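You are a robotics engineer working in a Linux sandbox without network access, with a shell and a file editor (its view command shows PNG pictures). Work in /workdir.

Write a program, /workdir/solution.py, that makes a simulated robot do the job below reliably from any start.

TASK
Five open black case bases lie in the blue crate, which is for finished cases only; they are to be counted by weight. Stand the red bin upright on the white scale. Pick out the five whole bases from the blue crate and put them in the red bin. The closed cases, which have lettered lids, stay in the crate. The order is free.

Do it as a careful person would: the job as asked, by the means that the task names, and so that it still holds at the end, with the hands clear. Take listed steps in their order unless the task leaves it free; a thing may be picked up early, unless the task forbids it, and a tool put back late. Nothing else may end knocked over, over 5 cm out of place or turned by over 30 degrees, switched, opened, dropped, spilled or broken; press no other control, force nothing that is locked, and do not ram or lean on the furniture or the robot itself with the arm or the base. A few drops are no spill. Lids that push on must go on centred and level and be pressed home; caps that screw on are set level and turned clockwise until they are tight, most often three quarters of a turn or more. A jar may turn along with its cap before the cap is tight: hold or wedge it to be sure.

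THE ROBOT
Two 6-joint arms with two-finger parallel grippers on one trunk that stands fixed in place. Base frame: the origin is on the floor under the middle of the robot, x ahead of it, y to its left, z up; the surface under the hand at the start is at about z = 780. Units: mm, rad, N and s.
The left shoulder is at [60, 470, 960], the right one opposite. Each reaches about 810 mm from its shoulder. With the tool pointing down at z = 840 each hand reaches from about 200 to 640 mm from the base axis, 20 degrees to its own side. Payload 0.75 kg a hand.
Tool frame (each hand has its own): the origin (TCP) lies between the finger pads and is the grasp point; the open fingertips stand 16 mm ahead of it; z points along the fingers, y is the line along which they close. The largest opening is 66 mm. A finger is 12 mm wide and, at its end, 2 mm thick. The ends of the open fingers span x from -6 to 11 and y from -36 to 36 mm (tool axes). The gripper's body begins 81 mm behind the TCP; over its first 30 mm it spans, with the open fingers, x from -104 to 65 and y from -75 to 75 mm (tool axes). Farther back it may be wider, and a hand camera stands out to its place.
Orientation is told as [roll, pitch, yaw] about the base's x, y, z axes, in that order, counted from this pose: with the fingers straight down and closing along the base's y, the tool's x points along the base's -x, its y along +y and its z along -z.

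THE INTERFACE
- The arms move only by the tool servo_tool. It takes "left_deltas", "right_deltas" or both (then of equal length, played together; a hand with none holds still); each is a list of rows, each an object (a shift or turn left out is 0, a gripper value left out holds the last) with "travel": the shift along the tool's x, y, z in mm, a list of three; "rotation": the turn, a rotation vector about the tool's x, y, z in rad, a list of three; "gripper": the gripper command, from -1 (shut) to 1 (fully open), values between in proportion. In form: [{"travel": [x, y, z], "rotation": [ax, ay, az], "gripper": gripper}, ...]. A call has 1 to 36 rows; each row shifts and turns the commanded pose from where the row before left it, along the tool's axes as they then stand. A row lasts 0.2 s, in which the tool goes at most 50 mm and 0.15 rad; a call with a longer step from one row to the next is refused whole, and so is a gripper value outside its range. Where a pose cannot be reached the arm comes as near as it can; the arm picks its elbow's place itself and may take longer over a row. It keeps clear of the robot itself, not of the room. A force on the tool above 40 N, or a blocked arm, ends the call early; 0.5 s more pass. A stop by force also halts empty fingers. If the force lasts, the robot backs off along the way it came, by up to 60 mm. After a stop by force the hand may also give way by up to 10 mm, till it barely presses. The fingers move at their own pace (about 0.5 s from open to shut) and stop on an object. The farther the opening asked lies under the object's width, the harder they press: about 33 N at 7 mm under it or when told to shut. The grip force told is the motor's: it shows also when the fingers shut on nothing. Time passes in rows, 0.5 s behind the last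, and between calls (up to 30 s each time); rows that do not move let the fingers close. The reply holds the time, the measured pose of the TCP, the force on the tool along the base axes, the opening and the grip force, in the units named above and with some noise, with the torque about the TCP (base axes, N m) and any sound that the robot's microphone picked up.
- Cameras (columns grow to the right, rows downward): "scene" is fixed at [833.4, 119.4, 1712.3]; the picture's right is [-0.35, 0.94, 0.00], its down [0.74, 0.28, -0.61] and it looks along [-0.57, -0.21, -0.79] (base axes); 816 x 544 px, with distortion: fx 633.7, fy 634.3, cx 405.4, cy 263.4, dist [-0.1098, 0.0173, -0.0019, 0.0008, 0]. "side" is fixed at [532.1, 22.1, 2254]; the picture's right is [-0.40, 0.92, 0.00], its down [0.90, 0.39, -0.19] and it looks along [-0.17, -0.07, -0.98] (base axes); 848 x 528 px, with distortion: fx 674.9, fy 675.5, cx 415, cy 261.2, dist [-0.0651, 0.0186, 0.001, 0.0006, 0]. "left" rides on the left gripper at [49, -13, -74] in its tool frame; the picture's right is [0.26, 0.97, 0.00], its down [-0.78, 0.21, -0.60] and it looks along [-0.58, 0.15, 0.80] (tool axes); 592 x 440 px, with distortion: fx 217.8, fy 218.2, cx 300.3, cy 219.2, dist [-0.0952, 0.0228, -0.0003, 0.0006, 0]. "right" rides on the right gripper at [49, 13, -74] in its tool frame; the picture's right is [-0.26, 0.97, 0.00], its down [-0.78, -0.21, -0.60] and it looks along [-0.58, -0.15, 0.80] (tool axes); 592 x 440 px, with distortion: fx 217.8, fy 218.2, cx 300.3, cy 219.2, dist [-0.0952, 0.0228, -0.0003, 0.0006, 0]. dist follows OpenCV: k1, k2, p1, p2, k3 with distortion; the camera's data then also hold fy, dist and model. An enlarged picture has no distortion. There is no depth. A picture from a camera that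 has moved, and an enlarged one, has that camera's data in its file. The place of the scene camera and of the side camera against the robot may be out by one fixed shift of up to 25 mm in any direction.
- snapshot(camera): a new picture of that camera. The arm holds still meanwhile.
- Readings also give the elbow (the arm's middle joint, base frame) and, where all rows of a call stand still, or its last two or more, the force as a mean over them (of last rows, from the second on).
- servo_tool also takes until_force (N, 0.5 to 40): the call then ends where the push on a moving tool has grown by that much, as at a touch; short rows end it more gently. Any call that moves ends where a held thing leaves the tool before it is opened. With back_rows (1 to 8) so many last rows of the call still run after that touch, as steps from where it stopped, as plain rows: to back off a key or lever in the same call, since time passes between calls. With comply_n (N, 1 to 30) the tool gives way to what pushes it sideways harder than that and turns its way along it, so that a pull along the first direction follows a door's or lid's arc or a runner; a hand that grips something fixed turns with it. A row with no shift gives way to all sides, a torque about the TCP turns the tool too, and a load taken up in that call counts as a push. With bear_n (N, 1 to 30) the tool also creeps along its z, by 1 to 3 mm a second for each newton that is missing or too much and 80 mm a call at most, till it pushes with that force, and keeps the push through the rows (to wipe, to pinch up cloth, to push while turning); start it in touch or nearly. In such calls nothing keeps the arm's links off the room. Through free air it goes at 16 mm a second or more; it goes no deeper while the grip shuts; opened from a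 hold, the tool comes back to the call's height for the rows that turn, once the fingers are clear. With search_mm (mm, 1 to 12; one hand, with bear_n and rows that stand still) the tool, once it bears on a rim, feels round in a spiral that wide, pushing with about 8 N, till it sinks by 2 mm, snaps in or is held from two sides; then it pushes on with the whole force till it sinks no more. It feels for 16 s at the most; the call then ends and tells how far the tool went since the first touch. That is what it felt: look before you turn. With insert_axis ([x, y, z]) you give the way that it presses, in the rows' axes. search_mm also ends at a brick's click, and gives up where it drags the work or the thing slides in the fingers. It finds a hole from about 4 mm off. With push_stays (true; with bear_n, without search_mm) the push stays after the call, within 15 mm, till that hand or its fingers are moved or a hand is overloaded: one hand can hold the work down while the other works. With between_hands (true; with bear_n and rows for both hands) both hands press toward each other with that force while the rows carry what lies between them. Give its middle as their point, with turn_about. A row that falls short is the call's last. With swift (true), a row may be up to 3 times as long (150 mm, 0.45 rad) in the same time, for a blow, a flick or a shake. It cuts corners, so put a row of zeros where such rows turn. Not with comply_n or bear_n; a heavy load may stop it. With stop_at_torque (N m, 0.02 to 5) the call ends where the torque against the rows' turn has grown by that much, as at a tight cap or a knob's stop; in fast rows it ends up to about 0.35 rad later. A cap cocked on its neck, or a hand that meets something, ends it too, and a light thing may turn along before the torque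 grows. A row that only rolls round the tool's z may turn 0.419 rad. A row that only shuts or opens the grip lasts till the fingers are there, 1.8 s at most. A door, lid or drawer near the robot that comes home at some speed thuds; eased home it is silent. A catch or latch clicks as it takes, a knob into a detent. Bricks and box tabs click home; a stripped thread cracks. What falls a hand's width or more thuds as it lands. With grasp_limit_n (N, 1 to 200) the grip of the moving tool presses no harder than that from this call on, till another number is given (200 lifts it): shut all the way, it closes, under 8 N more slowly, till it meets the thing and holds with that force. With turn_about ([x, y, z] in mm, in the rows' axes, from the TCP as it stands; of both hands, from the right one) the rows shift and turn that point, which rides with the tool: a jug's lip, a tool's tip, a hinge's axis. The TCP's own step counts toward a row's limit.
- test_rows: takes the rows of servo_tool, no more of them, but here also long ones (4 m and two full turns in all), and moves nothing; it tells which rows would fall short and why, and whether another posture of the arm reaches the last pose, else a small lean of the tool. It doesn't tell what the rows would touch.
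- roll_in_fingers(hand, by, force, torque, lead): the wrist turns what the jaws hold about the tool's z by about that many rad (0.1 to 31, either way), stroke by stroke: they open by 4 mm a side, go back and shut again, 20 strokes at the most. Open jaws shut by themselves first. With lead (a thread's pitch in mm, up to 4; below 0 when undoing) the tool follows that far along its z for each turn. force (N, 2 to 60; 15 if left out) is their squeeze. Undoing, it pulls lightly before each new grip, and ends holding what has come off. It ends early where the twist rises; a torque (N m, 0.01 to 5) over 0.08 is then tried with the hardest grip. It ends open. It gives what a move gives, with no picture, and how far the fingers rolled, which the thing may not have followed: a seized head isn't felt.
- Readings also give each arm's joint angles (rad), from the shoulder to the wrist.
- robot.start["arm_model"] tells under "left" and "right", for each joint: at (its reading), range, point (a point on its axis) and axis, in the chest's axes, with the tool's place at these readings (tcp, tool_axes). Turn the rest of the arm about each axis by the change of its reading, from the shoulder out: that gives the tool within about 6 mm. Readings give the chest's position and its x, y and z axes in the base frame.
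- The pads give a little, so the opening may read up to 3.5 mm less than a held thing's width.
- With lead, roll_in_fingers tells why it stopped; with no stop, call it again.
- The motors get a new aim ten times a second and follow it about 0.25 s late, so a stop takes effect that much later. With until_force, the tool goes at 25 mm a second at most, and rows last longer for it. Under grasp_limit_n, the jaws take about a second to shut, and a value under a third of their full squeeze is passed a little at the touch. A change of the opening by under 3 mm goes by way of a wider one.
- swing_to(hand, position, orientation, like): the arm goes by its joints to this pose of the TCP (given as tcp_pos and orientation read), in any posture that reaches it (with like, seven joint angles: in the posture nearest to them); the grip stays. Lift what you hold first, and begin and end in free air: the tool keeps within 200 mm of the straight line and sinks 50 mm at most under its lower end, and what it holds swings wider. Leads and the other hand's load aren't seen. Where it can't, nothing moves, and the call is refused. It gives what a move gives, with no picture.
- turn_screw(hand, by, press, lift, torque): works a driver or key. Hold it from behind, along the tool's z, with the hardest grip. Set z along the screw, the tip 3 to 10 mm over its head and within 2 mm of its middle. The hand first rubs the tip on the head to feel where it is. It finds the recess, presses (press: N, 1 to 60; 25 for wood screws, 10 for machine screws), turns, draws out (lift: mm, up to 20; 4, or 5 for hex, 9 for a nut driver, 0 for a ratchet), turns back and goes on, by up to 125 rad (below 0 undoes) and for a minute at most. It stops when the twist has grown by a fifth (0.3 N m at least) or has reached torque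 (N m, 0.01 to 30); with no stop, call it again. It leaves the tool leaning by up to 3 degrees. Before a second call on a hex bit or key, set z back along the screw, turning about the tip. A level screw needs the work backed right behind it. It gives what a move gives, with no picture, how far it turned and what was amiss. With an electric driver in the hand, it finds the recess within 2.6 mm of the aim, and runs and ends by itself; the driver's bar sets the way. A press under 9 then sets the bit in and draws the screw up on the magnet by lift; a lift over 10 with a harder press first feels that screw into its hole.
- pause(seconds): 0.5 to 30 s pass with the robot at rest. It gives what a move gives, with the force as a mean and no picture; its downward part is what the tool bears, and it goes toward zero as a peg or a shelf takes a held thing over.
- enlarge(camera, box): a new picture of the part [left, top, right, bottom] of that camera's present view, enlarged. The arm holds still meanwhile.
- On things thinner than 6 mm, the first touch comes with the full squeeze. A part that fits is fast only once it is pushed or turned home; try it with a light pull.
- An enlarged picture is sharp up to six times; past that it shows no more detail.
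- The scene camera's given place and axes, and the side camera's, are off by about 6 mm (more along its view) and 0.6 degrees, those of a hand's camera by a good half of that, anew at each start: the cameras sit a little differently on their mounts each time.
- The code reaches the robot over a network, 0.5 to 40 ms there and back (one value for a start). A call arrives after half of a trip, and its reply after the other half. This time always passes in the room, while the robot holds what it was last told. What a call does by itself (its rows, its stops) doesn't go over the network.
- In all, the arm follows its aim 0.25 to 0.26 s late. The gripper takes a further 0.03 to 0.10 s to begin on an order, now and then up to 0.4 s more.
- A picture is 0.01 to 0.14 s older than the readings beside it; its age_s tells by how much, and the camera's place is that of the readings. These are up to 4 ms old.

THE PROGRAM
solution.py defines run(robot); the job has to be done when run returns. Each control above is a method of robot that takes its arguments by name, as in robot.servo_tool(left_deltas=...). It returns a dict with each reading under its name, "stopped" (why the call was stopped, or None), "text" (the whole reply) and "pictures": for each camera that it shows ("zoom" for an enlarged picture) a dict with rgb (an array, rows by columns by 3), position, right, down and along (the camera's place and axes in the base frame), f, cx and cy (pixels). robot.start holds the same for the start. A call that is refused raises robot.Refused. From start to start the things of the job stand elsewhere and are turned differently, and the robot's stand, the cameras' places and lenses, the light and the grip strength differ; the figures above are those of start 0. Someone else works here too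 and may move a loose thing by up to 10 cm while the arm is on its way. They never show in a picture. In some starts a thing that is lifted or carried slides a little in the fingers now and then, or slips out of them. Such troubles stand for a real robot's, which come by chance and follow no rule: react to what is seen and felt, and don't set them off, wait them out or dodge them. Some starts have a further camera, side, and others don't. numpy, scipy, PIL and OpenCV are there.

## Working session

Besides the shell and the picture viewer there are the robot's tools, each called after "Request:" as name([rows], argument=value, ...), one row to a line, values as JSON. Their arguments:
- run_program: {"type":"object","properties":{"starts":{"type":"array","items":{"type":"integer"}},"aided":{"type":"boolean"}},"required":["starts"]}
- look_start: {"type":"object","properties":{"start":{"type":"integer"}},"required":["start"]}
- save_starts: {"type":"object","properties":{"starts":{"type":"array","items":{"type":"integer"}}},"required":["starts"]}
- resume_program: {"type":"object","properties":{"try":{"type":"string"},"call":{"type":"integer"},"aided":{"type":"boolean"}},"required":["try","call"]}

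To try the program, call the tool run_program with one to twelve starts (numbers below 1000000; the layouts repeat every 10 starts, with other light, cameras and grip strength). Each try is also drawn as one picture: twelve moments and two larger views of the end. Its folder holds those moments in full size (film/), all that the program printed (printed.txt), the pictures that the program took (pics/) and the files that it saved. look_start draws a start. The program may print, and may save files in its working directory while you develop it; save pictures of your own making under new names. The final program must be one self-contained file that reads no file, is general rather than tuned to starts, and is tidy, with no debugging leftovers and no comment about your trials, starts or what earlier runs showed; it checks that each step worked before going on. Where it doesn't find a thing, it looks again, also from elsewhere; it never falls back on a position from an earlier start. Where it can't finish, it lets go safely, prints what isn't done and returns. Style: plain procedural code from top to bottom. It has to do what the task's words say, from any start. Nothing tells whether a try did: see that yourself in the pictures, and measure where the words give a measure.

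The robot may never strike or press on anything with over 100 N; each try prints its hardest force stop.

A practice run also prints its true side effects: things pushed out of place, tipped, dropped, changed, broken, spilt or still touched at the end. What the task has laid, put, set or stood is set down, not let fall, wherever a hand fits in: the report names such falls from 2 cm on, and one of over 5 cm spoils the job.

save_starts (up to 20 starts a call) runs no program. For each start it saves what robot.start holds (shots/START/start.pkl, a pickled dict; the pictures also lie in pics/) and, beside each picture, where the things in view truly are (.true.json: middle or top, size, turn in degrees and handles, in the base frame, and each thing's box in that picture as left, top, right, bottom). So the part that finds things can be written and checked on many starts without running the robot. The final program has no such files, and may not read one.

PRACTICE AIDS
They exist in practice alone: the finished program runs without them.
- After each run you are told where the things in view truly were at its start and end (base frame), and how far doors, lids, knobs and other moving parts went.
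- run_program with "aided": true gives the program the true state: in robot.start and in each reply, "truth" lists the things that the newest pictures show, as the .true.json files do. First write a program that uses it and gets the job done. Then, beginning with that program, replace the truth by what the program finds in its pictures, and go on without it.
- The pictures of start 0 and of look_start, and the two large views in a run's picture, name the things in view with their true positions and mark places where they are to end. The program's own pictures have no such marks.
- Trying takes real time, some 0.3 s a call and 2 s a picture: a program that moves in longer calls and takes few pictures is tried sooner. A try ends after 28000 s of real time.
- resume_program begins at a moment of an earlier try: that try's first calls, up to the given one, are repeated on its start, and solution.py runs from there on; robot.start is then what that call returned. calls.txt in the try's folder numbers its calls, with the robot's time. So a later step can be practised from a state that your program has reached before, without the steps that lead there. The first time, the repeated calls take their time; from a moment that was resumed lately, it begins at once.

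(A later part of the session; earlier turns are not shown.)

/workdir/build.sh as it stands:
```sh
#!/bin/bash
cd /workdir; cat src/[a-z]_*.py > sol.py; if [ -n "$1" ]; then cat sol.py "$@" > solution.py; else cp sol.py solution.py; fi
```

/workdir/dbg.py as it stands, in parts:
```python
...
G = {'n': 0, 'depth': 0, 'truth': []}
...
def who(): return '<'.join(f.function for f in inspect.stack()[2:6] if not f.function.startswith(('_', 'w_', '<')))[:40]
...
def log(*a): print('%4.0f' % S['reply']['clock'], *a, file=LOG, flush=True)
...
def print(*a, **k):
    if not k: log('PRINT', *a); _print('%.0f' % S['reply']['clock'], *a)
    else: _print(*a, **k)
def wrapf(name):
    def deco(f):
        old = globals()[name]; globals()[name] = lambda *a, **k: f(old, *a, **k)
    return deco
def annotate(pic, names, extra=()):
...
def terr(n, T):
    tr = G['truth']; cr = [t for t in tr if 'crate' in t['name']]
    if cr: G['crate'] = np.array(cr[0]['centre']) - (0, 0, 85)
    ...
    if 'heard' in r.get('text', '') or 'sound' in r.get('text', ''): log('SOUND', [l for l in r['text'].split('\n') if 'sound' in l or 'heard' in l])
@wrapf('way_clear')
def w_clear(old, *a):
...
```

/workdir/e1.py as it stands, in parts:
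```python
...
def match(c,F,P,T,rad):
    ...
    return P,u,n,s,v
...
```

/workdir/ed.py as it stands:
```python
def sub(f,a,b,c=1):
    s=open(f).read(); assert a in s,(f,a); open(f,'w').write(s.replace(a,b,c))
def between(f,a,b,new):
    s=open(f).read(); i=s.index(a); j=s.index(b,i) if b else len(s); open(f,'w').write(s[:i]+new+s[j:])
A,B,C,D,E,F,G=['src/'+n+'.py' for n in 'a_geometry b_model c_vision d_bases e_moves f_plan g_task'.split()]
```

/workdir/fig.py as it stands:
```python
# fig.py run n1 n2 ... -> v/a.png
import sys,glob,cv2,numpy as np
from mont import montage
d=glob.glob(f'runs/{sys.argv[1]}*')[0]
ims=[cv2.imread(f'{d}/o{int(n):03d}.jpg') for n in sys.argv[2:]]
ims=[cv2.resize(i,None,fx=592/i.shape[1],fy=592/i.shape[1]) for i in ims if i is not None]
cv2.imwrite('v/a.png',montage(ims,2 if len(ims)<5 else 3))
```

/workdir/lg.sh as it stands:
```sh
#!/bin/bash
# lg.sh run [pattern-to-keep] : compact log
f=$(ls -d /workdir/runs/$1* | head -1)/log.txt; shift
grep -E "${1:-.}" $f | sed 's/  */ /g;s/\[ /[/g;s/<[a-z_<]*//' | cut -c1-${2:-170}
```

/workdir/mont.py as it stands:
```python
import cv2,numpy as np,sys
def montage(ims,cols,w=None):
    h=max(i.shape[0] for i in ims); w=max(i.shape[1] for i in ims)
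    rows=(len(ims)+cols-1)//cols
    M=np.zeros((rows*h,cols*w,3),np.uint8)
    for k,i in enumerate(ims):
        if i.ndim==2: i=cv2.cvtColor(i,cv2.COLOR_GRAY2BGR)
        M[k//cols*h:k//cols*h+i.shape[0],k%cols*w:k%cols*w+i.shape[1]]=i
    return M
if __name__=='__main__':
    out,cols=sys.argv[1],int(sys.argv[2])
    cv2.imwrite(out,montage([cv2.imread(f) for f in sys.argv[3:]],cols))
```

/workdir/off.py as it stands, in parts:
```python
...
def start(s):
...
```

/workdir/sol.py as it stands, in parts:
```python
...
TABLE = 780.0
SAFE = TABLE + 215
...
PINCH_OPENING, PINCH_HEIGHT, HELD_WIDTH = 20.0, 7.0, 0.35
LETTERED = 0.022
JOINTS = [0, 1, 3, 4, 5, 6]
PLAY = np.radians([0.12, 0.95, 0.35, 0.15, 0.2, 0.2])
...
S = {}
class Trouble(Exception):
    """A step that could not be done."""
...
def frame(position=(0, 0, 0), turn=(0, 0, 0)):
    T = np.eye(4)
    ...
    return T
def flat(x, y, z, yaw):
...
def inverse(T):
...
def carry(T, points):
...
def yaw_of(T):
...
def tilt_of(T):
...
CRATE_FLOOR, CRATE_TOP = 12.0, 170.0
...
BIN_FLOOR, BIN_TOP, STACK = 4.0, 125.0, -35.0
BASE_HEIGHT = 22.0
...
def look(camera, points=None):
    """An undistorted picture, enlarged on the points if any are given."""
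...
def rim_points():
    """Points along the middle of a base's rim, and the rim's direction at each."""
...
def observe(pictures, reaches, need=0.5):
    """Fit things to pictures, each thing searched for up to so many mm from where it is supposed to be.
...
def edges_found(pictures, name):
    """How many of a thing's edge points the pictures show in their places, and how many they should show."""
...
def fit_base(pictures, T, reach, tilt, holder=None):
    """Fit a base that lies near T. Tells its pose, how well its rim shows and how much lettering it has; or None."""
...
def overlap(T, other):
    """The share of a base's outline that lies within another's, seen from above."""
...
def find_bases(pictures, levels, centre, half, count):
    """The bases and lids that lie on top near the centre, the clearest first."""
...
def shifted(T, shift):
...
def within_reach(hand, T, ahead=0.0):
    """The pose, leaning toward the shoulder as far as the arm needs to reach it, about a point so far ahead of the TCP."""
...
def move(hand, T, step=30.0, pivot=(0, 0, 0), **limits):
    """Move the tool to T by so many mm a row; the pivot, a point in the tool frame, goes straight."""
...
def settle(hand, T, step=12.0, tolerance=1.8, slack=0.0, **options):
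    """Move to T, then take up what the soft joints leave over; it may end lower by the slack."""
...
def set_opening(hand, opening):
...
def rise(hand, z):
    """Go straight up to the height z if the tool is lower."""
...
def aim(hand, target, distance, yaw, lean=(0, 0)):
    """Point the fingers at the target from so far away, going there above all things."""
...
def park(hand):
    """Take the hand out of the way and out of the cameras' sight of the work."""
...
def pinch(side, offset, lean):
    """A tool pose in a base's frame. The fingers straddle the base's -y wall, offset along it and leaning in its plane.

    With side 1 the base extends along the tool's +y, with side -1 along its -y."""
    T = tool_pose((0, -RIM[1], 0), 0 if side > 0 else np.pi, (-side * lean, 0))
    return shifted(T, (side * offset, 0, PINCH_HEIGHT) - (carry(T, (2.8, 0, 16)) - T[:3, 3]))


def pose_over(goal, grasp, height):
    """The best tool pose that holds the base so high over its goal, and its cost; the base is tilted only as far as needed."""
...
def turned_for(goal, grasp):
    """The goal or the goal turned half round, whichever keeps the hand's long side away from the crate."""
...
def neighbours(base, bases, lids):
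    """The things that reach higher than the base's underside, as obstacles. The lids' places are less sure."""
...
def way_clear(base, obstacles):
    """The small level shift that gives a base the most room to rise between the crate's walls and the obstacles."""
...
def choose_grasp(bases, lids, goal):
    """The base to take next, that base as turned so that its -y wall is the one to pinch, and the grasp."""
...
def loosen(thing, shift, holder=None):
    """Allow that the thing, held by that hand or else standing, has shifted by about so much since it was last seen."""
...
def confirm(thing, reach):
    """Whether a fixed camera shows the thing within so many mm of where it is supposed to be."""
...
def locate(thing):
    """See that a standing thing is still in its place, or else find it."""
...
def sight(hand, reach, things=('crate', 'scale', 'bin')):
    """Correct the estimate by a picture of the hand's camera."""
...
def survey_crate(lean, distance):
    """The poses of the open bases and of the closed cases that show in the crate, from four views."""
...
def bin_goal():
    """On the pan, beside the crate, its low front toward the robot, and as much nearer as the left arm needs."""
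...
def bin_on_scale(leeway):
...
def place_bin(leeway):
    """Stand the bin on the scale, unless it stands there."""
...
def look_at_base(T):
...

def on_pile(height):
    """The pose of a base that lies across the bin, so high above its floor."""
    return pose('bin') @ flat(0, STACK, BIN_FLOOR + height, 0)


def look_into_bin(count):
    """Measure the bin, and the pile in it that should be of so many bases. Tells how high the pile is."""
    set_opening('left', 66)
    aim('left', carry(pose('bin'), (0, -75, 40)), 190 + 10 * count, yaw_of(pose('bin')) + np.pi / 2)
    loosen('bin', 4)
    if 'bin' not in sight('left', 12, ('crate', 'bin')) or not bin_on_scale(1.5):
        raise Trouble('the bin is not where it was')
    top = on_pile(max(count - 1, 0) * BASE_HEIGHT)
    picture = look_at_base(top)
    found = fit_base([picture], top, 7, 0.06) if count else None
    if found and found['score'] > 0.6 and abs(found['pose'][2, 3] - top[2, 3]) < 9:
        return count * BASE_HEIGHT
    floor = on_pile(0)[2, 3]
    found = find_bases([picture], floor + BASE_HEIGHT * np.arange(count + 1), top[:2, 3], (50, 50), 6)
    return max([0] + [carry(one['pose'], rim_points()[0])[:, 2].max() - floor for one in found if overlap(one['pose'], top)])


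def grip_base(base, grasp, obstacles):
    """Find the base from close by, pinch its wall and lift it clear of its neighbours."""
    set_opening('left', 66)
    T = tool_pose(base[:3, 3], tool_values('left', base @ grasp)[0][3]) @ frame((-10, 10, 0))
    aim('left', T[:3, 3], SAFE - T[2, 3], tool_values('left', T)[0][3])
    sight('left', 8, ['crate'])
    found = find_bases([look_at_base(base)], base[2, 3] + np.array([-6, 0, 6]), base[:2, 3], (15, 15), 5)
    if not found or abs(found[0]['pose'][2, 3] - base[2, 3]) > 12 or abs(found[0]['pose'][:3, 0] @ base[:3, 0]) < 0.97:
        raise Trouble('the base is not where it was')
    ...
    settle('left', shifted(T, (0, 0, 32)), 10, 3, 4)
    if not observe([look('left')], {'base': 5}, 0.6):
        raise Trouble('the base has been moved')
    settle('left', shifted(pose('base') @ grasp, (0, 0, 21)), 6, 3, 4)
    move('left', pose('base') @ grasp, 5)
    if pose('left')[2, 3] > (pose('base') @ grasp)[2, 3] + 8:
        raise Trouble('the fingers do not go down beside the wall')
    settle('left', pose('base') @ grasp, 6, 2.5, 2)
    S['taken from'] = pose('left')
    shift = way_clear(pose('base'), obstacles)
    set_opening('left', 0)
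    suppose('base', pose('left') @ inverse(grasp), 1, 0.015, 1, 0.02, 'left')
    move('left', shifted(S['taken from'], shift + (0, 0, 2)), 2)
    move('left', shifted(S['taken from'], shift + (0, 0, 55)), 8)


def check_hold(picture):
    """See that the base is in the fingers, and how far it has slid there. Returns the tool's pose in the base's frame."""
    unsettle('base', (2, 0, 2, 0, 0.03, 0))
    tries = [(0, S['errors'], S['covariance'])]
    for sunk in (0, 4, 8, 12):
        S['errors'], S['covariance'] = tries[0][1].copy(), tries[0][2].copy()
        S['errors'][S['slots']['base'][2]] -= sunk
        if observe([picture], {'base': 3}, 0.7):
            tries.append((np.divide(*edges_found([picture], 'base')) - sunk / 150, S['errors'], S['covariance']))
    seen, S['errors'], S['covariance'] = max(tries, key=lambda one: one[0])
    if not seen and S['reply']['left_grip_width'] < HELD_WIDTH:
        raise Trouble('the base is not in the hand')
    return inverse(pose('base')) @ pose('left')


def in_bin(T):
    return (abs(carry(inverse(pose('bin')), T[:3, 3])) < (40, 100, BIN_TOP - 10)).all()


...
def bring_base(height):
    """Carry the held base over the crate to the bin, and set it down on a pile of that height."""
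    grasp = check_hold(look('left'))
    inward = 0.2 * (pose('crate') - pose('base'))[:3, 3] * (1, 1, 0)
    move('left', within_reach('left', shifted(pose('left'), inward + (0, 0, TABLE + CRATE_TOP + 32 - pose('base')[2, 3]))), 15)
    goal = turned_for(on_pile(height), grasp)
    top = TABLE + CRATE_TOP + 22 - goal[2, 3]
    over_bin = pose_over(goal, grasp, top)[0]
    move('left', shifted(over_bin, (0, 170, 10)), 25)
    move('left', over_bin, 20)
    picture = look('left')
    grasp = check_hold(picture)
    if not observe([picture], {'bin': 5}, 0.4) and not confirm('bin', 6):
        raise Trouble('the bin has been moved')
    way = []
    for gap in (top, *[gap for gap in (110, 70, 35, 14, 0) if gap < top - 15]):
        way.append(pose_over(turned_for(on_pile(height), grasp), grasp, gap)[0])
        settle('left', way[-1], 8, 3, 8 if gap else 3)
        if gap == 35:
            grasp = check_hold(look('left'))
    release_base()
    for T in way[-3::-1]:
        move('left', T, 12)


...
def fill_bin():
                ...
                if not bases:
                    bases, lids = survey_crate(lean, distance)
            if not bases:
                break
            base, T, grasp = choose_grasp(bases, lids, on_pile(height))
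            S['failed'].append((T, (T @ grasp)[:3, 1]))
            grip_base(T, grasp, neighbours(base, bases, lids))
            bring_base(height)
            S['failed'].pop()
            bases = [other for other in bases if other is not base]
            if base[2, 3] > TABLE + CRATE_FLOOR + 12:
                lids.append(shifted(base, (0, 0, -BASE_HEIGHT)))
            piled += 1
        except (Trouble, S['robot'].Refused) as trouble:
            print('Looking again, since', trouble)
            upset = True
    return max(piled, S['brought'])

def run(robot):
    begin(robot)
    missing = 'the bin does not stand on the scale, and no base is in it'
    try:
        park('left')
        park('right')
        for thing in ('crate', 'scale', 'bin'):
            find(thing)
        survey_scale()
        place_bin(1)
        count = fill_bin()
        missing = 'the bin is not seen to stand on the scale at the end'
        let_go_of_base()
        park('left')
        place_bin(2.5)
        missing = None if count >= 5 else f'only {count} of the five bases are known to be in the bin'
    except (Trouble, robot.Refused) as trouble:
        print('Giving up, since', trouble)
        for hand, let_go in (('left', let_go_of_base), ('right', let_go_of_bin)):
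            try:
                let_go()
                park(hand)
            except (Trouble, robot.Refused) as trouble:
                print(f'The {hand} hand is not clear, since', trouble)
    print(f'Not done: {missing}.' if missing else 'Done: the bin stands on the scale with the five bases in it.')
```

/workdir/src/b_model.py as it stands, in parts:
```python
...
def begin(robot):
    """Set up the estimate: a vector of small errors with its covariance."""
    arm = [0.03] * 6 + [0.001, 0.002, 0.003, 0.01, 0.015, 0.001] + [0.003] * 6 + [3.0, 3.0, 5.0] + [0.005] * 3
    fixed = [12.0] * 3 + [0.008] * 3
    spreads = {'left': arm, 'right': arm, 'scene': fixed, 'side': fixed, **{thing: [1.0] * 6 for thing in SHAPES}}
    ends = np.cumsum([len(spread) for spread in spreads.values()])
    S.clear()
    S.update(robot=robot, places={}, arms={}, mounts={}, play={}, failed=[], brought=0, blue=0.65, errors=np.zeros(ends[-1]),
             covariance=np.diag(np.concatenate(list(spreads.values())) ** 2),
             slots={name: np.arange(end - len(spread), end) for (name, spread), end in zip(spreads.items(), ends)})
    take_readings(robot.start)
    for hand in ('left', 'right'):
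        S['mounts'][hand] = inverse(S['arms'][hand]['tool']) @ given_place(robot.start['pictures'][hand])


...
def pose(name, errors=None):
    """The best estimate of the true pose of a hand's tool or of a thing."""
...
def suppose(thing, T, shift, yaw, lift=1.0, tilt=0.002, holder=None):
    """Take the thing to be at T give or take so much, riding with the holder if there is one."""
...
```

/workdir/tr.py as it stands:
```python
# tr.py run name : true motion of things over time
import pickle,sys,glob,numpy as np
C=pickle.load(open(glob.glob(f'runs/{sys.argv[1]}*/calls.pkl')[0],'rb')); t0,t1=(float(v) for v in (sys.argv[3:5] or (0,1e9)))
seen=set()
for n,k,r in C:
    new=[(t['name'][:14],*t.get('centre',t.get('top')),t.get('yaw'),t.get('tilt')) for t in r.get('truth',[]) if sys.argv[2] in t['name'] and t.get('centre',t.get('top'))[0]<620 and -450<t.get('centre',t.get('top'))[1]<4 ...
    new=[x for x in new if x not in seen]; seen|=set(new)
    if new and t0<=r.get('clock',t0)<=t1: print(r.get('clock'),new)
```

```bash
cd /workdir && cat > p6.py <<'E'
from ed import *
sub(A,"LETTERED = 0.022","LEAST_DEPTH, LETTERED = 9.5, 0.022")
sub(B,"brought=0, ","brought=0, pile=0.0, ")
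between(G,"def on_pile","def grip_base",'''def on_pile(height):
    """The pose of a base that lies across the bin, so high above its floor."""
    return pose('bin') @ flat(0, STACK, BIN_FLOOR + height, 0)


def look_into_bin():
    """Measure the bin, and how high the pile in it really is."""
    count = round(S['pile'] / BASE_HEIGHT)
    set_opening('left', 66)
    aim('left', carry(pose('bin'), (0, -75, 40)), 190 + 10 * count, yaw_of(pose('bin')) + np.pi / 2)
    loosen('bin', 4)
    if 'bin' not in sight('left', 12, ('crate', 'bin')) or not bin_on_scale(1.5):
        raise Trouble('the bin is not where it was')
    top = on_pile(max(count - 1, 0) * BASE_HEIGHT)
    picture = look_at_base(top)
    found = fit_base([picture], top, 7, 0.06) if count else None
    if found and found['score'] > 0.6 and abs(found['pose'][2, 3] - top[2, 3]) < 9 and tilt_of(found['pose']) < 0.08:
        return count * BASE_HEIGHT
    floor = on_pile(0)[2, 3]
    found = find_bases([picture], floor + BASE_HEIGHT * np.arange(count + 1), top[:2, 3], (50, 50), 6)
    return max([0] + [carry(one['pose'], rim_points()[0])[:, 2].max() - floor for one in found if overlap(one['pose'], top)])


''')
sub(G,"""    S['taken from'] = pose('left')
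    shift = way_clear(pose('base'), obstacles)
    set_opening('left', 0)
    suppose('base', pose('left') @ inverse(grasp), 1, 0.015, 1, 0.02, 'left')
    move('left', shifted(S['taken from'], shift + (0, 0, 2)), 2)
    move('left', shifted(S['taken from'], shift + (0, 0, 55)), 8)
""","""    S['taken from'] = shifted(pose('left') @ inverse(grasp), way_clear(pose('base'), obstacles))
    set_opening('left', 0)
    suppose('base', pose('left') @ inverse(grasp), 1, 0.015, 1, 0.02, 'left')
    move('left', shifted(S['taken from'] @ grasp, (0, 0, 2)), 2)
    move('left', shifted(S['taken from'] @ grasp, (0, 0, 55)), 8)
""")
sub(G,'''def check_hold(picture):
    """See that the base is in the fingers, and how far it has slid there. Returns the tool's pose in the base's frame."""''',
'''def check_hold(picture, least_depth=-np.inf):
    """See that the base is in the fingers, and how far it has slid there. Returns the tool's pose in the base's frame."""''')
sub(G,"""        raise Trouble('the base is not in the hand')
    return inverse(pose('base')) @ pose('left')
""","""        raise Trouble('the base is not in the hand')
    grasp = inverse(pose('base')) @ pose('left')
    if BASE_HEIGHT - carry(grasp, FINGERTIP)[2] < least_depth:
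        raise Trouble('the base has slid to the fingertips')
    return grasp
""")
sub(F,"(carry(T, (2.8, 0, 16)) - T[:3, 3])","(carry(T, FINGERTIP) - T[:3, 3])")
sub(A,"JOINTS =","FINGERTIP = (2.8, 0, 16)\nJOINTS =")
between(G,"def in_bin","def run(",'''def bring_base():
    """Carry the held base over the crate to the bin, and set it down on the pile."""
    check_hold(look('left'), LEAST_DEPTH)
    inward = 0.2 * (pose('crate') - pose('base'))[:3, 3] * (1, 1, 0)
    move('left', within_reach('left', shifted(pose('left'), inward + (0, 0, TABLE + CRATE_TOP + 32 - pose('base')[2, 3]))), 15)
    grasp = check_hold(look('left'), LEAST_DEPTH)
    goal = turned_for(on_pile(S['pile']), grasp)
    top = TABLE + CRATE_TOP + 22 - goal[2, 3]
    over_bin = pose_over(goal, grasp, top)[0]
    move('left', shifted(over_bin, (0, 170, 10)), 25)
    move('left', over_bin, 20)
    picture = look('left')
    grasp = check_hold(picture)
    if not observe([picture], {'bin': 5}, 0.4) and not confirm('bin', 6):
        raise Trouble('the bin has been moved')
    way = []
    for gap in (top, *[gap for gap in (110, 70, 35, 14, 0) if gap < top - 15]):
        way.append(pose_over(turned_for(on_pile(S['pile']), grasp), grasp, gap)[0])
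        settle('left', way[-1], 8, 3, 8 if gap else 3)
        if gap == 35:
            grasp = check_hold(look('left'))
    release_base()
    for T in way[-3::-1]:
        move('left', T, 12)


def release_base():
    """Open the fingers a little, and count a base that has gone into the bin."""
    if S['places'].get('base', (None,))[0] and (abs(carry(inverse(pose('bin')), pose('base')[:3, 3]))[:2] < (50, 100)).all():
        S['brought'] += 1
        S['pile'] += BASE_HEIGHT
    S['places'].pop('base', None)
    set_opening('left', PINCH_OPENING)


def put_back():
    """Set the held base down where it was taken."""
    for height in (TABLE + CRATE_TOP + 32 - S['taken from'][2, 3], 55):
        if pose('base')[2, 3] > S['taken from'][2, 3] + 70 or overlap(pose('base'), S['taken from']) == 0:
            rise('left', pose('left')[2, 3] + S['taken from'][2, 3] + height - pose('base')[2, 3])
            move('left', within_reach('left', shifted(S['taken from'] @ inverse(pose('base')) @ pose('left'), (0, 0, height))), 20)
    picture = look('left')
    observe([picture], {'crate': 6})
    grasp = check_hold(picture)
    settle('left', shifted(S['taken from'] @ grasp, (0, 0, 30)), 8, 2, 4)
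    move('left', shifted(S['taken from'] @ grasp, (0, 0, 2)), 5)


def let_go_of_base():
    """Take the left hand up, empty. A base that it holds is put back, unless it is as good as on the pile."""
    if S['places'].get('base', (None,))[0] and S['reply']['left_grip_width'] > HELD_WIDTH:
        if np.linalg.norm((pose('base') - on_pile(S['pile']))[:3, 3]) > 30:
            put_back()
    release_base()
    rise('left', SAFE)


def fill_bin():
    """Move bases until five are piled up in the bin or the crate shows no more. Tells how many are in the bin."""
    bases, upset = [], False
    for _ in range(16):
        try:
            if upset:
                let_go_of_base()
                park('left')
                locate('crate')
                place_bin(1.5)
                bases, upset = [], False
            S['pile'] = look_into_bin()
            if min(round(S['pile'] / BASE_HEIGHT), S['brought']) >= 5:
                break
            for lean, distance in ((0.15, 290), (-0.15, 240)):
                if not bases:
                    bases, lids = survey_crate(lean, distance)
            if not bases:
                break
            base, T, grasp = choose_grasp(bases, lids, on_pile(S['pile']))
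            S['failed'].append((T, (T @ grasp)[:3, 1]))
            grip_base(T, grasp, neighbours(base, bases, lids))
            check_hold(look('left'), LEAST_DEPTH)
            S['failed'].pop()
            bring_base()
            bases = [other for other in bases if other is not base]
            if base[2, 3] > TABLE + CRATE_FLOOR + 12:
                lids.append(shifted(base, (0, 0, -BASE_HEIGHT)))
        except (Trouble, S['robot'].Refused) as trouble:
            print('Looking again, since', trouble)
            upset = True
    return max(round(S['pile'] / BASE_HEIGHT), S['brought'])


''')
sub(G,"""    check_hold(look('left'), LEAST_DEPTH)
    inward =""","""    inward =""")
sub(G,"""            check_hold(look('left'), LEAST_DEPTH)
            S['failed'].pop()""","""            S['failed'].pop()""")
sub(G,"""    move('left', shifted(S['taken from'] @ grasp, (0, 0, 55)), 8)
""","""    move('left', shifted(S['taken from'] @ grasp, (0, 0, 55)), 8)
    check_hold(look('left'), LEAST_DEPTH)
""")
sub('dbg.py',"@wrapf('way_clear')","""@wrapf('check_hold')
def w_hold(old, pic, *a):
    G['depth'] += 1
    try: return old(pic, *a)
    finally:
        G['depth'] -= 1; annotate(pic, ['base'])
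        log('pic', pic['n'], 'HOLD', who(), 'depth %.1f' % (22 - carry(inverse(pose('base')) @ pose('left'), FINGERTIP)[2]), edges_found([pic], 'base'), terr('base', pose('base')))
@wrapf('way_clear')""")
E
python3 p6.py && cat > inj.py <<'E'
# ---- fault injection, keyed by layout
INJ = {'carry': 0, 'bin': 0}
def layout():
    b = [t for t in S['robot'].start['truth'] if t['name'] == 'parts bin' and t['centre'][1] < 0][0]['centre']
    return int(np.argmin([np.hypot(b[0] - x, b[1] - y) for x, y in [(359,-397),(334,-365),(352,-304),(372,-381),(361,-402),(375,-409),(390,-344),(352,-382),(361,-410),(322,-327)]]))
def drop(hand):
    log('INJECT drop', hand); set_opening(hand, 8); set_opening(hand, 0); raise Trouble('injected drop')
@wrapf('move')
def i_move(old, hand, T, *a, **k):
    caller = inspect.stack()[2].function; L = layout() % 2
    if caller == 'bring_base' and S['places'].get('base', (None,))[0]:
        kind = {15: 'top', 25: 'mid', 20: 'over'}[a[0]]
        INJ['carry'] += kind == 'top'
        old(hand, T, *a, **k); act = PLAN[L].get((INJ['carry'], kind))
        if act == 'drop': drop(hand)
        if act == 'back': log('INJECT back'); raise Trouble('injected trouble')
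        return
    if hand == 'right' and S['places'].get('bin', (None,))[0] and not INJ['bin'] and BINDROP[L] is not None:
        here = pose('bin')[1, 3]; there = (T @ inverse(pose('right')) @ pose('bin'))[1, 3]; y = bin_goal()[1, 3] - BINDROP[L]
        if here < y < there:
            INJ['bin'] = 1; s = (y - here) / (there - here); T2 = T.copy(); T2[:3, 3] = pose('right')[:3, 3] * (1 - s) + T[:3, 3] * s
            old(hand, T2, *a, **k); drop(hand)
    old(hand, T, *a, **k)
PLAN = [{(1, 'top'): 'back', (3, 'top'): 'back', (5, 'over'): 'back', (7, 'mid'): 'back'}, {(1, 'top'): 'drop', (3, 'mid'): 'drop', (5, 'over'): 'drop'}]
BINDROP = [150, 90]
E
./build.sh dbg.py inj.py; python3 -c "import sol"
```

```text
(no output)
```

Request:
run_program(starts=[26,27], aided=true)

```text
start 26: the program ran to its end; ended at 1191 s after 618 calls; force stops 0; side effects: none; picture: runs/017_start26/film.png
truly, at the start (base frame, mm): parts bin middle [390.0, -344.0, 842.0], turned -85.0 degrees; scale pan top [370.0, -92.0, 798.0], turned 0.0 degrees; case base middle [475.0, 90.0, 803.0], turned 0.0 degrees; case base middle [340.0, 209.0, 803.0], turned 0.0 degrees; case base middle [345.0, 90.0, 803.0], turned 0.0 degrees; case base middle [476.0, 211.0, 828.0], turned 3.0 degrees; case base middle [342.0, 308.0, 804.0], turned 3.0 degrees; finished case crate middle [410.0, 200.0, 865.0], turned -90.0 degrees; scale middle [370.0, -110.0, 789.0], turned 0.0 degrees; scale tare button middle [425.0, -196.0, 799.0], slid to -0.0 (shut 0.0, open 2.0); ribbed case lid middle [466.0, 221.0, 806.0], turned 2.0 degrees; card case middle [466.0, 221.0, 803.0], turned 2.0 degrees; ribbed case lid middle [466.0, 314.0, 831.0], turned 1.0 degrees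; card case middle [466.0, 314.0, 829.0], turned 1.0 degrees; ribbed case lid middle [467.0, 315.0, 806.0], turned -1.0 degrees; card case middle [467.0, 315.0, 804.0], turned -1.0 degrees
truly, at the end (base frame, mm): parts bin middle [352.0, -92.0, 860.0], turned -89.0 degrees; scale pan top [370.0, -92.0, 798.0], turned 0.0 degrees; case base middle [314.0, -91.0, 813.0], turned 90.0 degrees; case base middle [315.0, -90.0, 903.0], turned 92.0 degrees; case base middle [316.0, -90.0, 881.0], turned 91.0 degrees; case base middle [318.0, -94.0, 858.0], turned -88.0 degrees; case base middle [317.0, -96.0, 836.0], turned -88.0 degrees; finished case crate middle [408.0, 200.0, 865.0], turned -90.0 degrees; ribbed case lid middle [470.0, 313.0, 832.0], turned 2.0 degrees; card case middle [470.0, 313.0, 829.0], turned 2.0 degrees; ribbed case lid middle [465.0, 313.0, 807.0], turned 1.0 degrees; scale tare button middle [425.0, -196.0, 799.0], slid to -0.0 (shut 0.0, open 2.0); card case middle [465.0, 313.0, 803.0], turned 0.0 degrees; ribbed case lid middle [464.0, 221.0, 806.0], turned 2.0 degrees; parts bin middle [380.0, 550.0, 842.0], turned -87.0 degrees; card case middle [464.0, 221.0, 803.0], turned 2.0 degrees
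truly, parts that move: scale tare button slides from 0 (shut) to 2 (open) mm: -0 at the start, -0 to 1.3 on the way, -0 at the end
85 Looking again, since injected drop
239 Looking again, since injected trouble
467 Looking again, since injected trouble
705 Looking again, since injected trouble
936 Looking again, since injected trouble
1191 Done: the bin stands on the scale with the five bases in it.

start 27: the program ran to its end; ended at 835 s after 424 calls; force stops 0; side effects: near base was dropped, not set down; spare base was dropped, not set down; case base was let fall 14 cm into its place; case base was let fall 15 cm into its place; picture: runs/017_start27/film.png
truly, at the start (base frame, mm): parts bin middle [352.0, -382.0, 842.0], turned 133.0 degrees; scale pan top [370.0, -92.0, 798.0], turned 0.0 degrees; case base middle [475.0, 90.0, 803.0], turned 0.0 degrees; case base middle [340.0, 209.0, 803.0], turned 0.0 degrees; case base middle [345.0, 90.0, 803.0], turned 0.0 degrees; case base middle [476.0, 211.0, 828.0], turned 3.0 degrees; case base middle [342.0, 308.0, 804.0], turned 3.0 degrees; finished case crate middle [410.0, 200.0, 865.0], turned -90.0 degrees; scale middle [370.0, -110.0, 789.0], turned 0.0 degrees; scale tare button middle [425.0, -196.0, 799.0], slid to -0.0 (shut 0.0, open 2.0); ribbed case lid middle [466.0, 221.0, 806.0], turned 2.0 degrees; card case middle [466.0, 221.0, 803.0], turned 2.0 degrees; ribbed case lid middle [466.0, 314.0, 831.0], turned 1.0 degrees; card case middle [466.0, 314.0, 829.0], turned 1.0 degrees; ribbed case lid middle [467.0, 315.0, 806.0], turned -1.0 degrees; card case middle [466.0, 315.0, 804.0], turned -1.0 degrees
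truly, at the end (base frame, mm): parts bin middle [350.0, -87.0, 860.0], turned -90.0 degrees; scale pan top [370.0, -92.0, 798.0], turned 0.0 degrees; case base middle [316.0, -85.0, 836.0], turned 90.0 degrees; case base middle [313.0, -92.0, 858.0], turned -93.0 degrees; case base middle [342.0, 72.0, 803.0], turned -2.0 degrees; case base middle [314.0, -87.0, 813.0], turned 89.0 degrees; case base middle [383.0, 95.0, 818.0], turned -29.0 degrees; finished case crate middle [410.0, 200.0, 865.0], turned -90.0 degrees; ribbed case lid middle [466.0, 314.0, 832.0], turned 2.0 degrees; card case middle [466.0, 314.0, 829.0], turned 2.0 degrees; ribbed case lid middle [466.0, 315.0, 807.0], turned -1.0 degrees; scale tare button middle [425.0, -196.0, 799.0], slid to -0.0 (shut 0.0, open 2.0); card case middle [466.0, 315.0, 803.0], turned -1.0 degrees; parts bin middle [380.0, 550.0, 842.0], turned -87.0 degrees; ribbed case lid middle [466.0, 221.0, 806.0], turned 2.0 degrees; card case middle [466.0, 221.0, 803.0], turned 2.0 degrees
truly, parts that move: scale tare button slides from 0 (shut) to 2 (open) mm: -0 at the start, -0 to 1.9 on the way, -0 at the end
98 Looking again, since injected drop
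267 Looking again, since injected drop
481 Looking again, since injected drop
694 Looking again, since injected drop
834 Not done: only 3 of the five bases are known to be in the bin.
```

```bash
cd /workdir && ./lg.sh 017_start27 'found|find_bases|fit_base|INJECT|PRINT|CHOOSE' 120 | sed 's/found //' | tail -42;  python3 tr.py 017_start27 "case base" 260 300 | cut -c1-200|tail -3; python3 tr.py 017_start27 "case base" 475 500 | cut -c1-200|tail -3;  python3 tr.py 017_start27 "case base" 690 720 | cut -c1-200|tail -3
```

```text
 237 base [65.4 -109.5 10.7 0.1 1.1] 0.69 p7 TE[0.3 0.4 -1.3] t0
 264 INJECT drop left
 267 PRINT Looking again, since injected drop
 288 pics [55] find_bases look_into_bin 0
 318 pics [57, 59, 61, 63] find_bases survey_crate 6
 318 base [53.8 -81.9 14. 0.7 1.7] 1.76 p2 TE[-3.1 0.8 -0. ] t1
 318 base [-68.6 9.2 10. 0.4 0.3] 1.45 p6 TE[1.4 0.2 -2. ] t0
 318 base [-63.1 -108.6 11.9 0.7 2. ] 1.21 p3 TE[2.7 1.1 -0.1] t0
 318 base [66. 10.7 31.9 2.9 1.3] 1.12 p4 TE[-0.1 -0.1 -5.1] t0
 318 base [-67. 107.8 14.9 2.9 1.1] 1.07 p14 TE[1.9 -0.3 0.9] t1
 318 lid [60.9 122.6 31.1 1.4 10.7] 0.82 p103 TE[-4.8 109.6 -6.1] t0
 318 CHOOSE [66. 10.7 31.9 0.4 -1.9 -177.1] grasp [27. -36.7 7. ] [-0. -14.9 -0. ]
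 354 pics [65] find_bases grip_base 1
 354 base [67.6 11.1 35.4 2.9 1. ] 1.00 p8 TE[1.7 -0.1 -1.6] t0
 426 pic 72 fit_base look_into_bin [314.1 -87.9 799.5 -91. 0.3] 0.81 TE[-0.8 -0.2 -3. ] t0
 426 CHOOSE [-66.8 107.8 14.9 0.9 -0.6 2.9] grasp [27. -36.7 7. ] [0. -14.9 -0. ]
 442 pics [74] find_bases grip_base 1
 442 base [-68.4 108. 12.1 3. 1.9] 1.00 p7 TE[0.3 0.1 -1.9] t1
 478 INJECT drop left
 481 PRINT Looking again, since injected drop
 499 pic 83 fit_base look_into_bin [312.3 -87.1 802.8 -91.4 1.5] 1.00 TE[-2.4 1.1 0.6] t0
 527 pics [85, 87, 89, 91] find_bases survey_crate 4
 527 base [54. -81.1 14.4 0.2 1.8] 1.75 p2 TE[-2.8 1.6 0.4] t1
 527 base [-68.7 9.4 9.7 0.4 0.3] 1.42 p5 TE[1.3 0.4 -2.3] t0
 527 lid [52.7 22.6 24.4 2.1 10.4] 1.05 p44 TE[-4.9 103.7 10.2] t1
 527 lid [50.8 122.8 28.8 1.7 10.3] 0.77 p103 TE[120.8 111.8 16.6] t0
 527 CHOOSE [54. -81.1 14.4 -1.6 2.3 -179.8] grasp [27. -36.7 7. ] [-0. -14.9 -0. ]
 563 pics [93] find_bases grip_base 1
 563 base [58.2 -81.6 12.6 0.1 1.5] 1.00 p8 TE[1.3 1.1 -1.5] t1
 638 pic 100 fit_base look_into_bin [315. -85.9 821.9 -91.3 0.3] 0.81 TE[0. 0. -3.9] t0
 638 CHOOSE [-68.7 9.4 9.6 -0.1 0.3 0.5] grasp [27. -36.7 7. ] [0. -14.9 -0. ]
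 654 pics [102] find_bases grip_base 1
 654 base [-70.4 9.3 10.3 0.5 1. ] 1.00 p6 TE[-0.6 0.4 -1.7] t0
 691 INJECT drop left
 694 PRINT Looking again, since injected drop
 713 pic 111 fit_base look_into_bin [312.4 -91.6 847.4 -93.7 1.4] 1.00 TE[-1. 2.4 0.2] t0
 741 pics [113, 115, 117, 119] find_bases survey_crate 1
 741 lid [60.4 122. 31.4 2.1 10.2] 0.98 p107 TE[87.6 225.1 4.2] t162
 798 pics [121, 123, 125, 127] find_bases survey_crate 2
 798 lid [56.1 25.8 14.2 2.6 4.6] 0.76 p51 TE[82.4 130.3 -12.8] t162
 798 lid [55.5 114.7 40.7 0. 5. ] 0.62 p59 TE[82.1 218.8 13.6] t162
 834 PRINT Not done: only 3 of the five bases are known to be in the bin.
264.3 [('case base', 466.0, 116.0, 1003.0, 1.0, 6)]
265.8 [('case base', 467.0, 117.0, 805.0, 0.0, 1), ('case base', 344.0, 90.0, 803.0, 0.0, 0)]
478.1 [('case base', 311.0, 87.0, 1010.0, -91.0, 15)]
479.6 [('case base', 344.0, 92.0, 803.0, -1.0, 0), ('case base', 351.0, 86.0, 864.0, -92.0, 87)]
691.2 [('case base', 310.0, -85.0, 1012.0, -94.0, 27)]
692.5 [('case base', 316.0, -85.0, 836.0, 90.0, 0), ('case base', 313.0, -92.0, 858.0, -93.0, 0)]
```

```bash
cd /workdir && python3 fig.py 017_start27 113 115 117 119 121 127
```

```text
(no output)
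```

View /workdir/v/a.png

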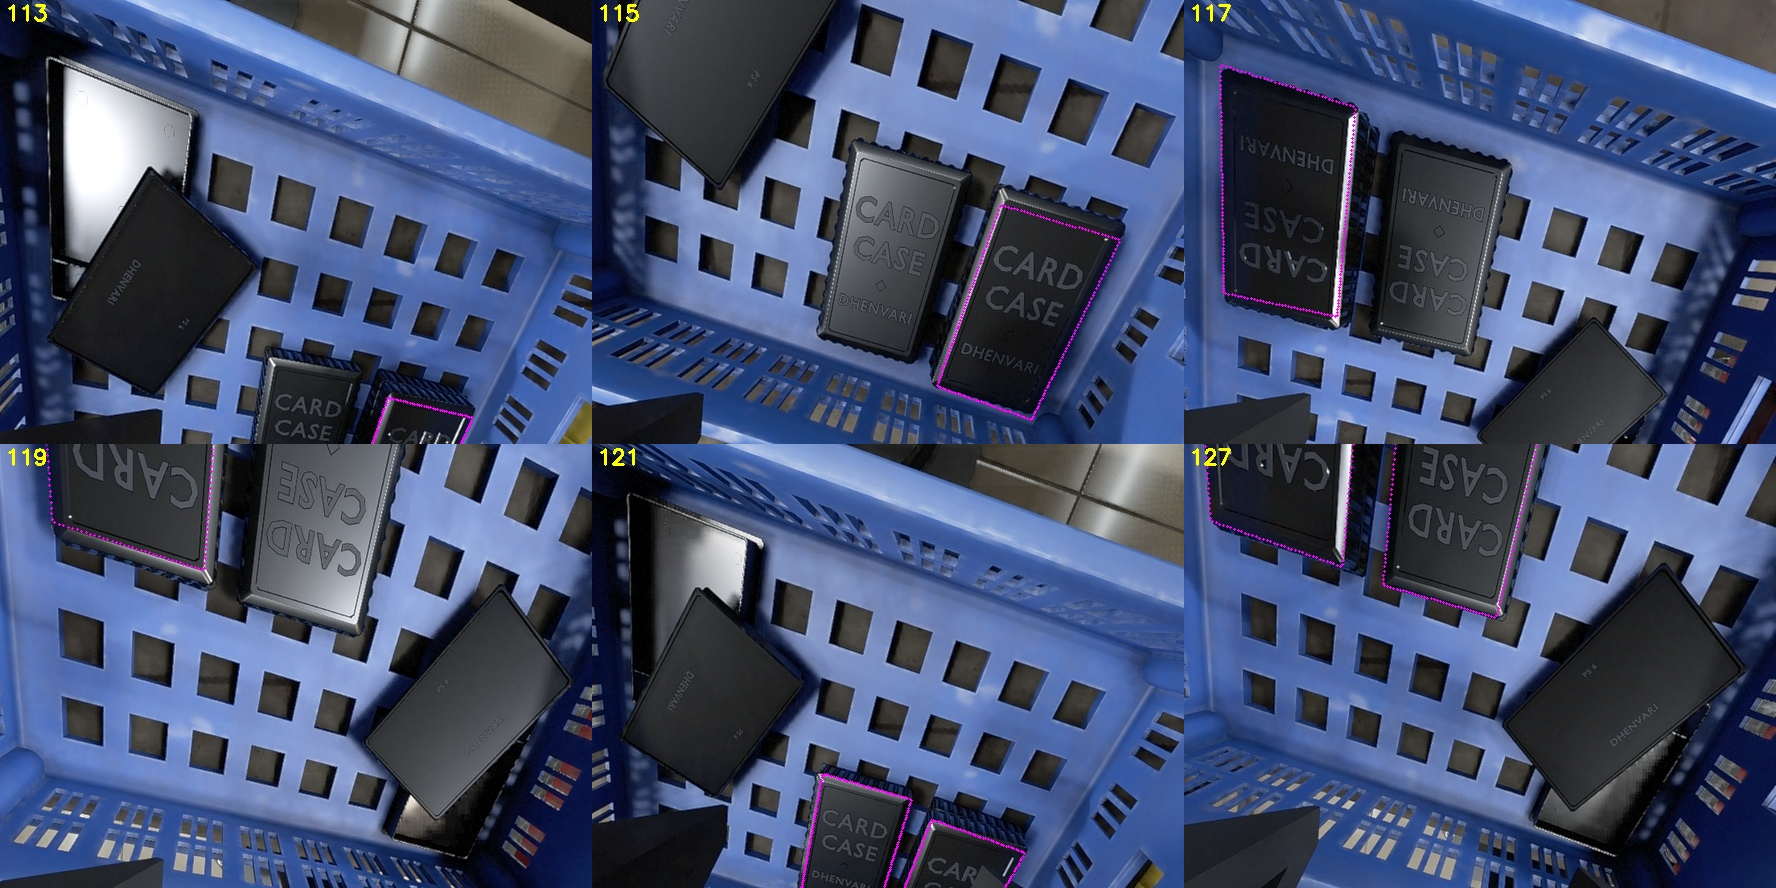

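```bash
cd /workdir && python3 tr.py 017_start26 "finished case crate"; python3 tr.py 017_start26 "ribbed" | cut -c1-150 | tail -8; ./lg.sh 017_start26 'clear|INJECT|HOLD|grip_base 1|found base.* 1.00' 120 | grep -v pics | sed 's/found //;s/pic [0-9]* //' | awk '{printf "%s; ", $0} NR%3==0{print ""}' | cut -c1-260
```

```text
0.0 [('finished case ', 410.0, 200.0, 865.0, -90.0, 0)]
950.7 [('finished case ', 409.0, 200.0, 865.0, -90.0, 0)]
952.5 [('finished case ', 408.0, 200.0, 865.0, -90.0, 0)]
228.2 [('ribbed case li', 467.0, 315.0, 808.0, -1.0, 1), ('ribbed case li', 467.0, 314.0, 833.0, 1.0, 1)]
586.3 [('ribbed case li', 466.0, 314.0, 833.0, 2.0, 1)]
587.9 [('ribbed case li', 467.0, 315.0, 808.0, -1.0, 2), ('ribbed case li', 467.0, 314.0, 833.0, 2.0, 2)]
589.1 [('ribbed case li', 466.0, 314.0, 809.0, 0.0, 2), ('ribbed case li', 467.0, 313.0, 834.0, 2.0, 2)]
591.1 [('ribbed case li', 472.0, 313.0, 832.0, 2.0, 0), ('ribbed case li', 467.0, 313.0, 807.0, 0.0, 0)]
724.5 [('ribbed case li', 467.0, 221.0, 806.0, 2.0, 0)]
950.7 [('ribbed case li', 466.0, 313.0, 807.0, 0.0, 0)]
952.5 [('ribbed case li', 464.0, 221.0, 806.0, 2.0, 0), ('ribbed case li', 465.0, 313.0, 807.0, 1.0, 0), ('ribbed case li', 470.0, 313.0, 832.0, 2.0, 
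 82 INJECT drop right;  212 base [65.9 -110. 10.5 0.1 1.2] 1.00 p7 TE[0.8 -0.2 -1.5] t0;  228 clear [4. 0. 0.]; 
 234 HOLD grip_base depth 15.9 [44 45] TE[1.6 -2.7 -2.4] t2;  239 INJECT back;  244 HOLD put_back depth 15.8 [43 44] TE[2.1 -2.7 -2.1] t1; 
 344 base [66.3 -105.7 10.7 -0.5 1.1] 1.00 p7 TE[0.3 0.1 -1.3] t0;  359 clear [4. 0. 0.];  366 HOLD grip_base depth 15.9 [43 44] TE[-0. -1.9 -1.9] t2; 
 371 HOLD bring_base depth 15.9 [43 44] TE[0.8 -1.4 -1.1] t5;  383 HOLD bring_base depth 15.7 [38 44] TE[2.9 0.6 0.1] t16;  396 HOLD bring_base depth 15.7 [40 44] TE[1.7 -0.9 -0.4] t3; 
 443 base [66.7 10.6 35.6 2.9 0.4] 1.00 p6 TE[0.7 -0.4 -1.4] t0;  457 clear [0. 0. 0.];  463 HOLD grip_base depth 15.8 [44 45] TE[-1.5 -1.8 -1.1] t1; 
 467 INJECT back;  471 HOLD put_back depth 15.8 [43 44] TE[-2.2 -2.3 -0.6] t0;  572 base [-70.4 107.8 12.4 2.9 1.8] 1.00 p8 TE[-1.7 -0.1 -1.6] t1; 
 586 clear [0. -4. 0.];  592 HOLD grip_base depth 16.6 [38 43] TE[-4.9 0.6 0.3] t1;  598 HOLD bring_base depth 16.6 [36 43] TE[-4.9 1.2 -0.1] t2; 
 610 HOLD bring_base depth 14.7 [41 45] TE[1. 4.3 -1.3] t18;  624 HOLD bring_base depth 14.9 [33 45] TE[0.6 3. -0.1] t7;  668 base [68.9 12.6 36.1 2.2 0.9] 1.00 p4 TE[-0.3 -0.5 -0.9] t0; 
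 683 clear [0. 0. 0.];  689 HOLD grip_base depth 15.0 [37 42] TE[-1.2 -2.2 -0.2] t1;  694 HOLD bring_base depth 15.0 [35 41] TE[-0.1 -1.7 -0.3] t1; 
 705 INJECT back;  717 HOLD put_back depth 12.3 [37 46] TE[-1.9 -1.8 0.7] t8;  813 base [69.7 11.4 36.3 1.5 0.8] 1.00 p5 TE[-1.4 -0.7 -0.7] t0; 
 828 clear [0. 0. 0.];  834 HOLD grip_base depth 15.6 [38 41] TE[-1.7 -1.2 -0.3] t2;  840 HOLD bring_base depth 15.5 [38 41] TE[-1.6 -1.9 -0.6] t2; 
 852 HOLD bring_base depth 14.7 [41 41] TE[-0.5 1.4 0.3] t8;  863 HOLD bring_base depth 14.5 [32 42] TE[-1. 0.6 0.1] t2;  902 base [-70. 11.1 10.4 0.5 1. ] 1.00 p13 TE[0.2 2. -1.6] t0; 
 916 clear [0. 0. 0.];  923 HOLD grip_base depth 15.0 [39 69] TE[2.1 0.1 -0.9] t2;  929 HOLD bring_base depth 14.8 [55 67] TE[5.2 0.6 -0.7] t2; 
 936 INJECT back;  947 HOLD put_back depth 14.6 [49 68] TE[4.2 -0.4 -0.3] t2; 1038 base [-64. -109.5 11.8 0.2 0.9] 1.00 p20 TE[1.2 0.5 -0.2] t0; 
1055 clear [0. 0. 0.]; 1060 HOLD grip_base depth 15.1 [66 69] TE[-0.3 0.5 -0.6] t1; 1066 HOLD bring_base depth 15.1 [58 69] TE[-0.4 0.6 -0.6] t0; 
1076 HOLD bring_base depth 10.3 [74 78] TE[1.9 0.3 -0.8] t2; 1084 HOLD bring_base depth 10.3 [76 78] TE[0.5 -0.3 0.5] t0; 1122 base [-70.7 13.6 10.2 0. 1.1] 1.00 p14 TE[0.5 2.5 -1.8] t0; 
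1137 clear [0. -4. 0.]; 1143 HOLD grip_base depth 15.6 [59 68] TE[-2.3 -0.2 -0.8] t1; 1148 HOLD bring_base depth 13.5 [57 69] TE[-1.6 -0.2 0.1] t3; 
1159 HOLD bring_base depth 13.0 [58 69] TE[1.8 -0.3 0. ] t2; 1166 HOLD bring_base depth 12.9 [60 69] TE[0.9 -0.8 1.2] t1; 
```

```bash
cd /workdir && ./build.sh dbg.py
cat > rs.sh <<'E'
#!/bin/bash
# per-run digest: survey results, hold depths, prints
for d in /workdir/runs/$1*; do echo "${d##*/}: surv $(awk '/find_bases survey/{s=1;printf " #";next} /found/&&s{match($0,/[0-9]\.[0-9][0-9] p[0-9a-z]+/);printf " %s%s",substr($3,1,1),substr($0,RSTART,RLENGTH);next}{s=0}' $d/log.txt | sed 's/ p/p/g')"
echo "   hold$(grep HOLD $d/log.txt | sed 's/.*HOLD \([a-z_]*\).*depth \([-0-9.]*\).*/\1 \2/' | awk '{printf "%s%.0f",($1=="grip_base")?" | ":" ",$2}')  bin-looks $(grep -c 'find_bases look_into' $d/log.txt) NO $(grep -E ' NO ' $d/log.txt | grep -vE 'side confirm|crate NO|scale NO' | wc -l)"; done
E
chmod +x rs.sh
```

```text
(no output)
```

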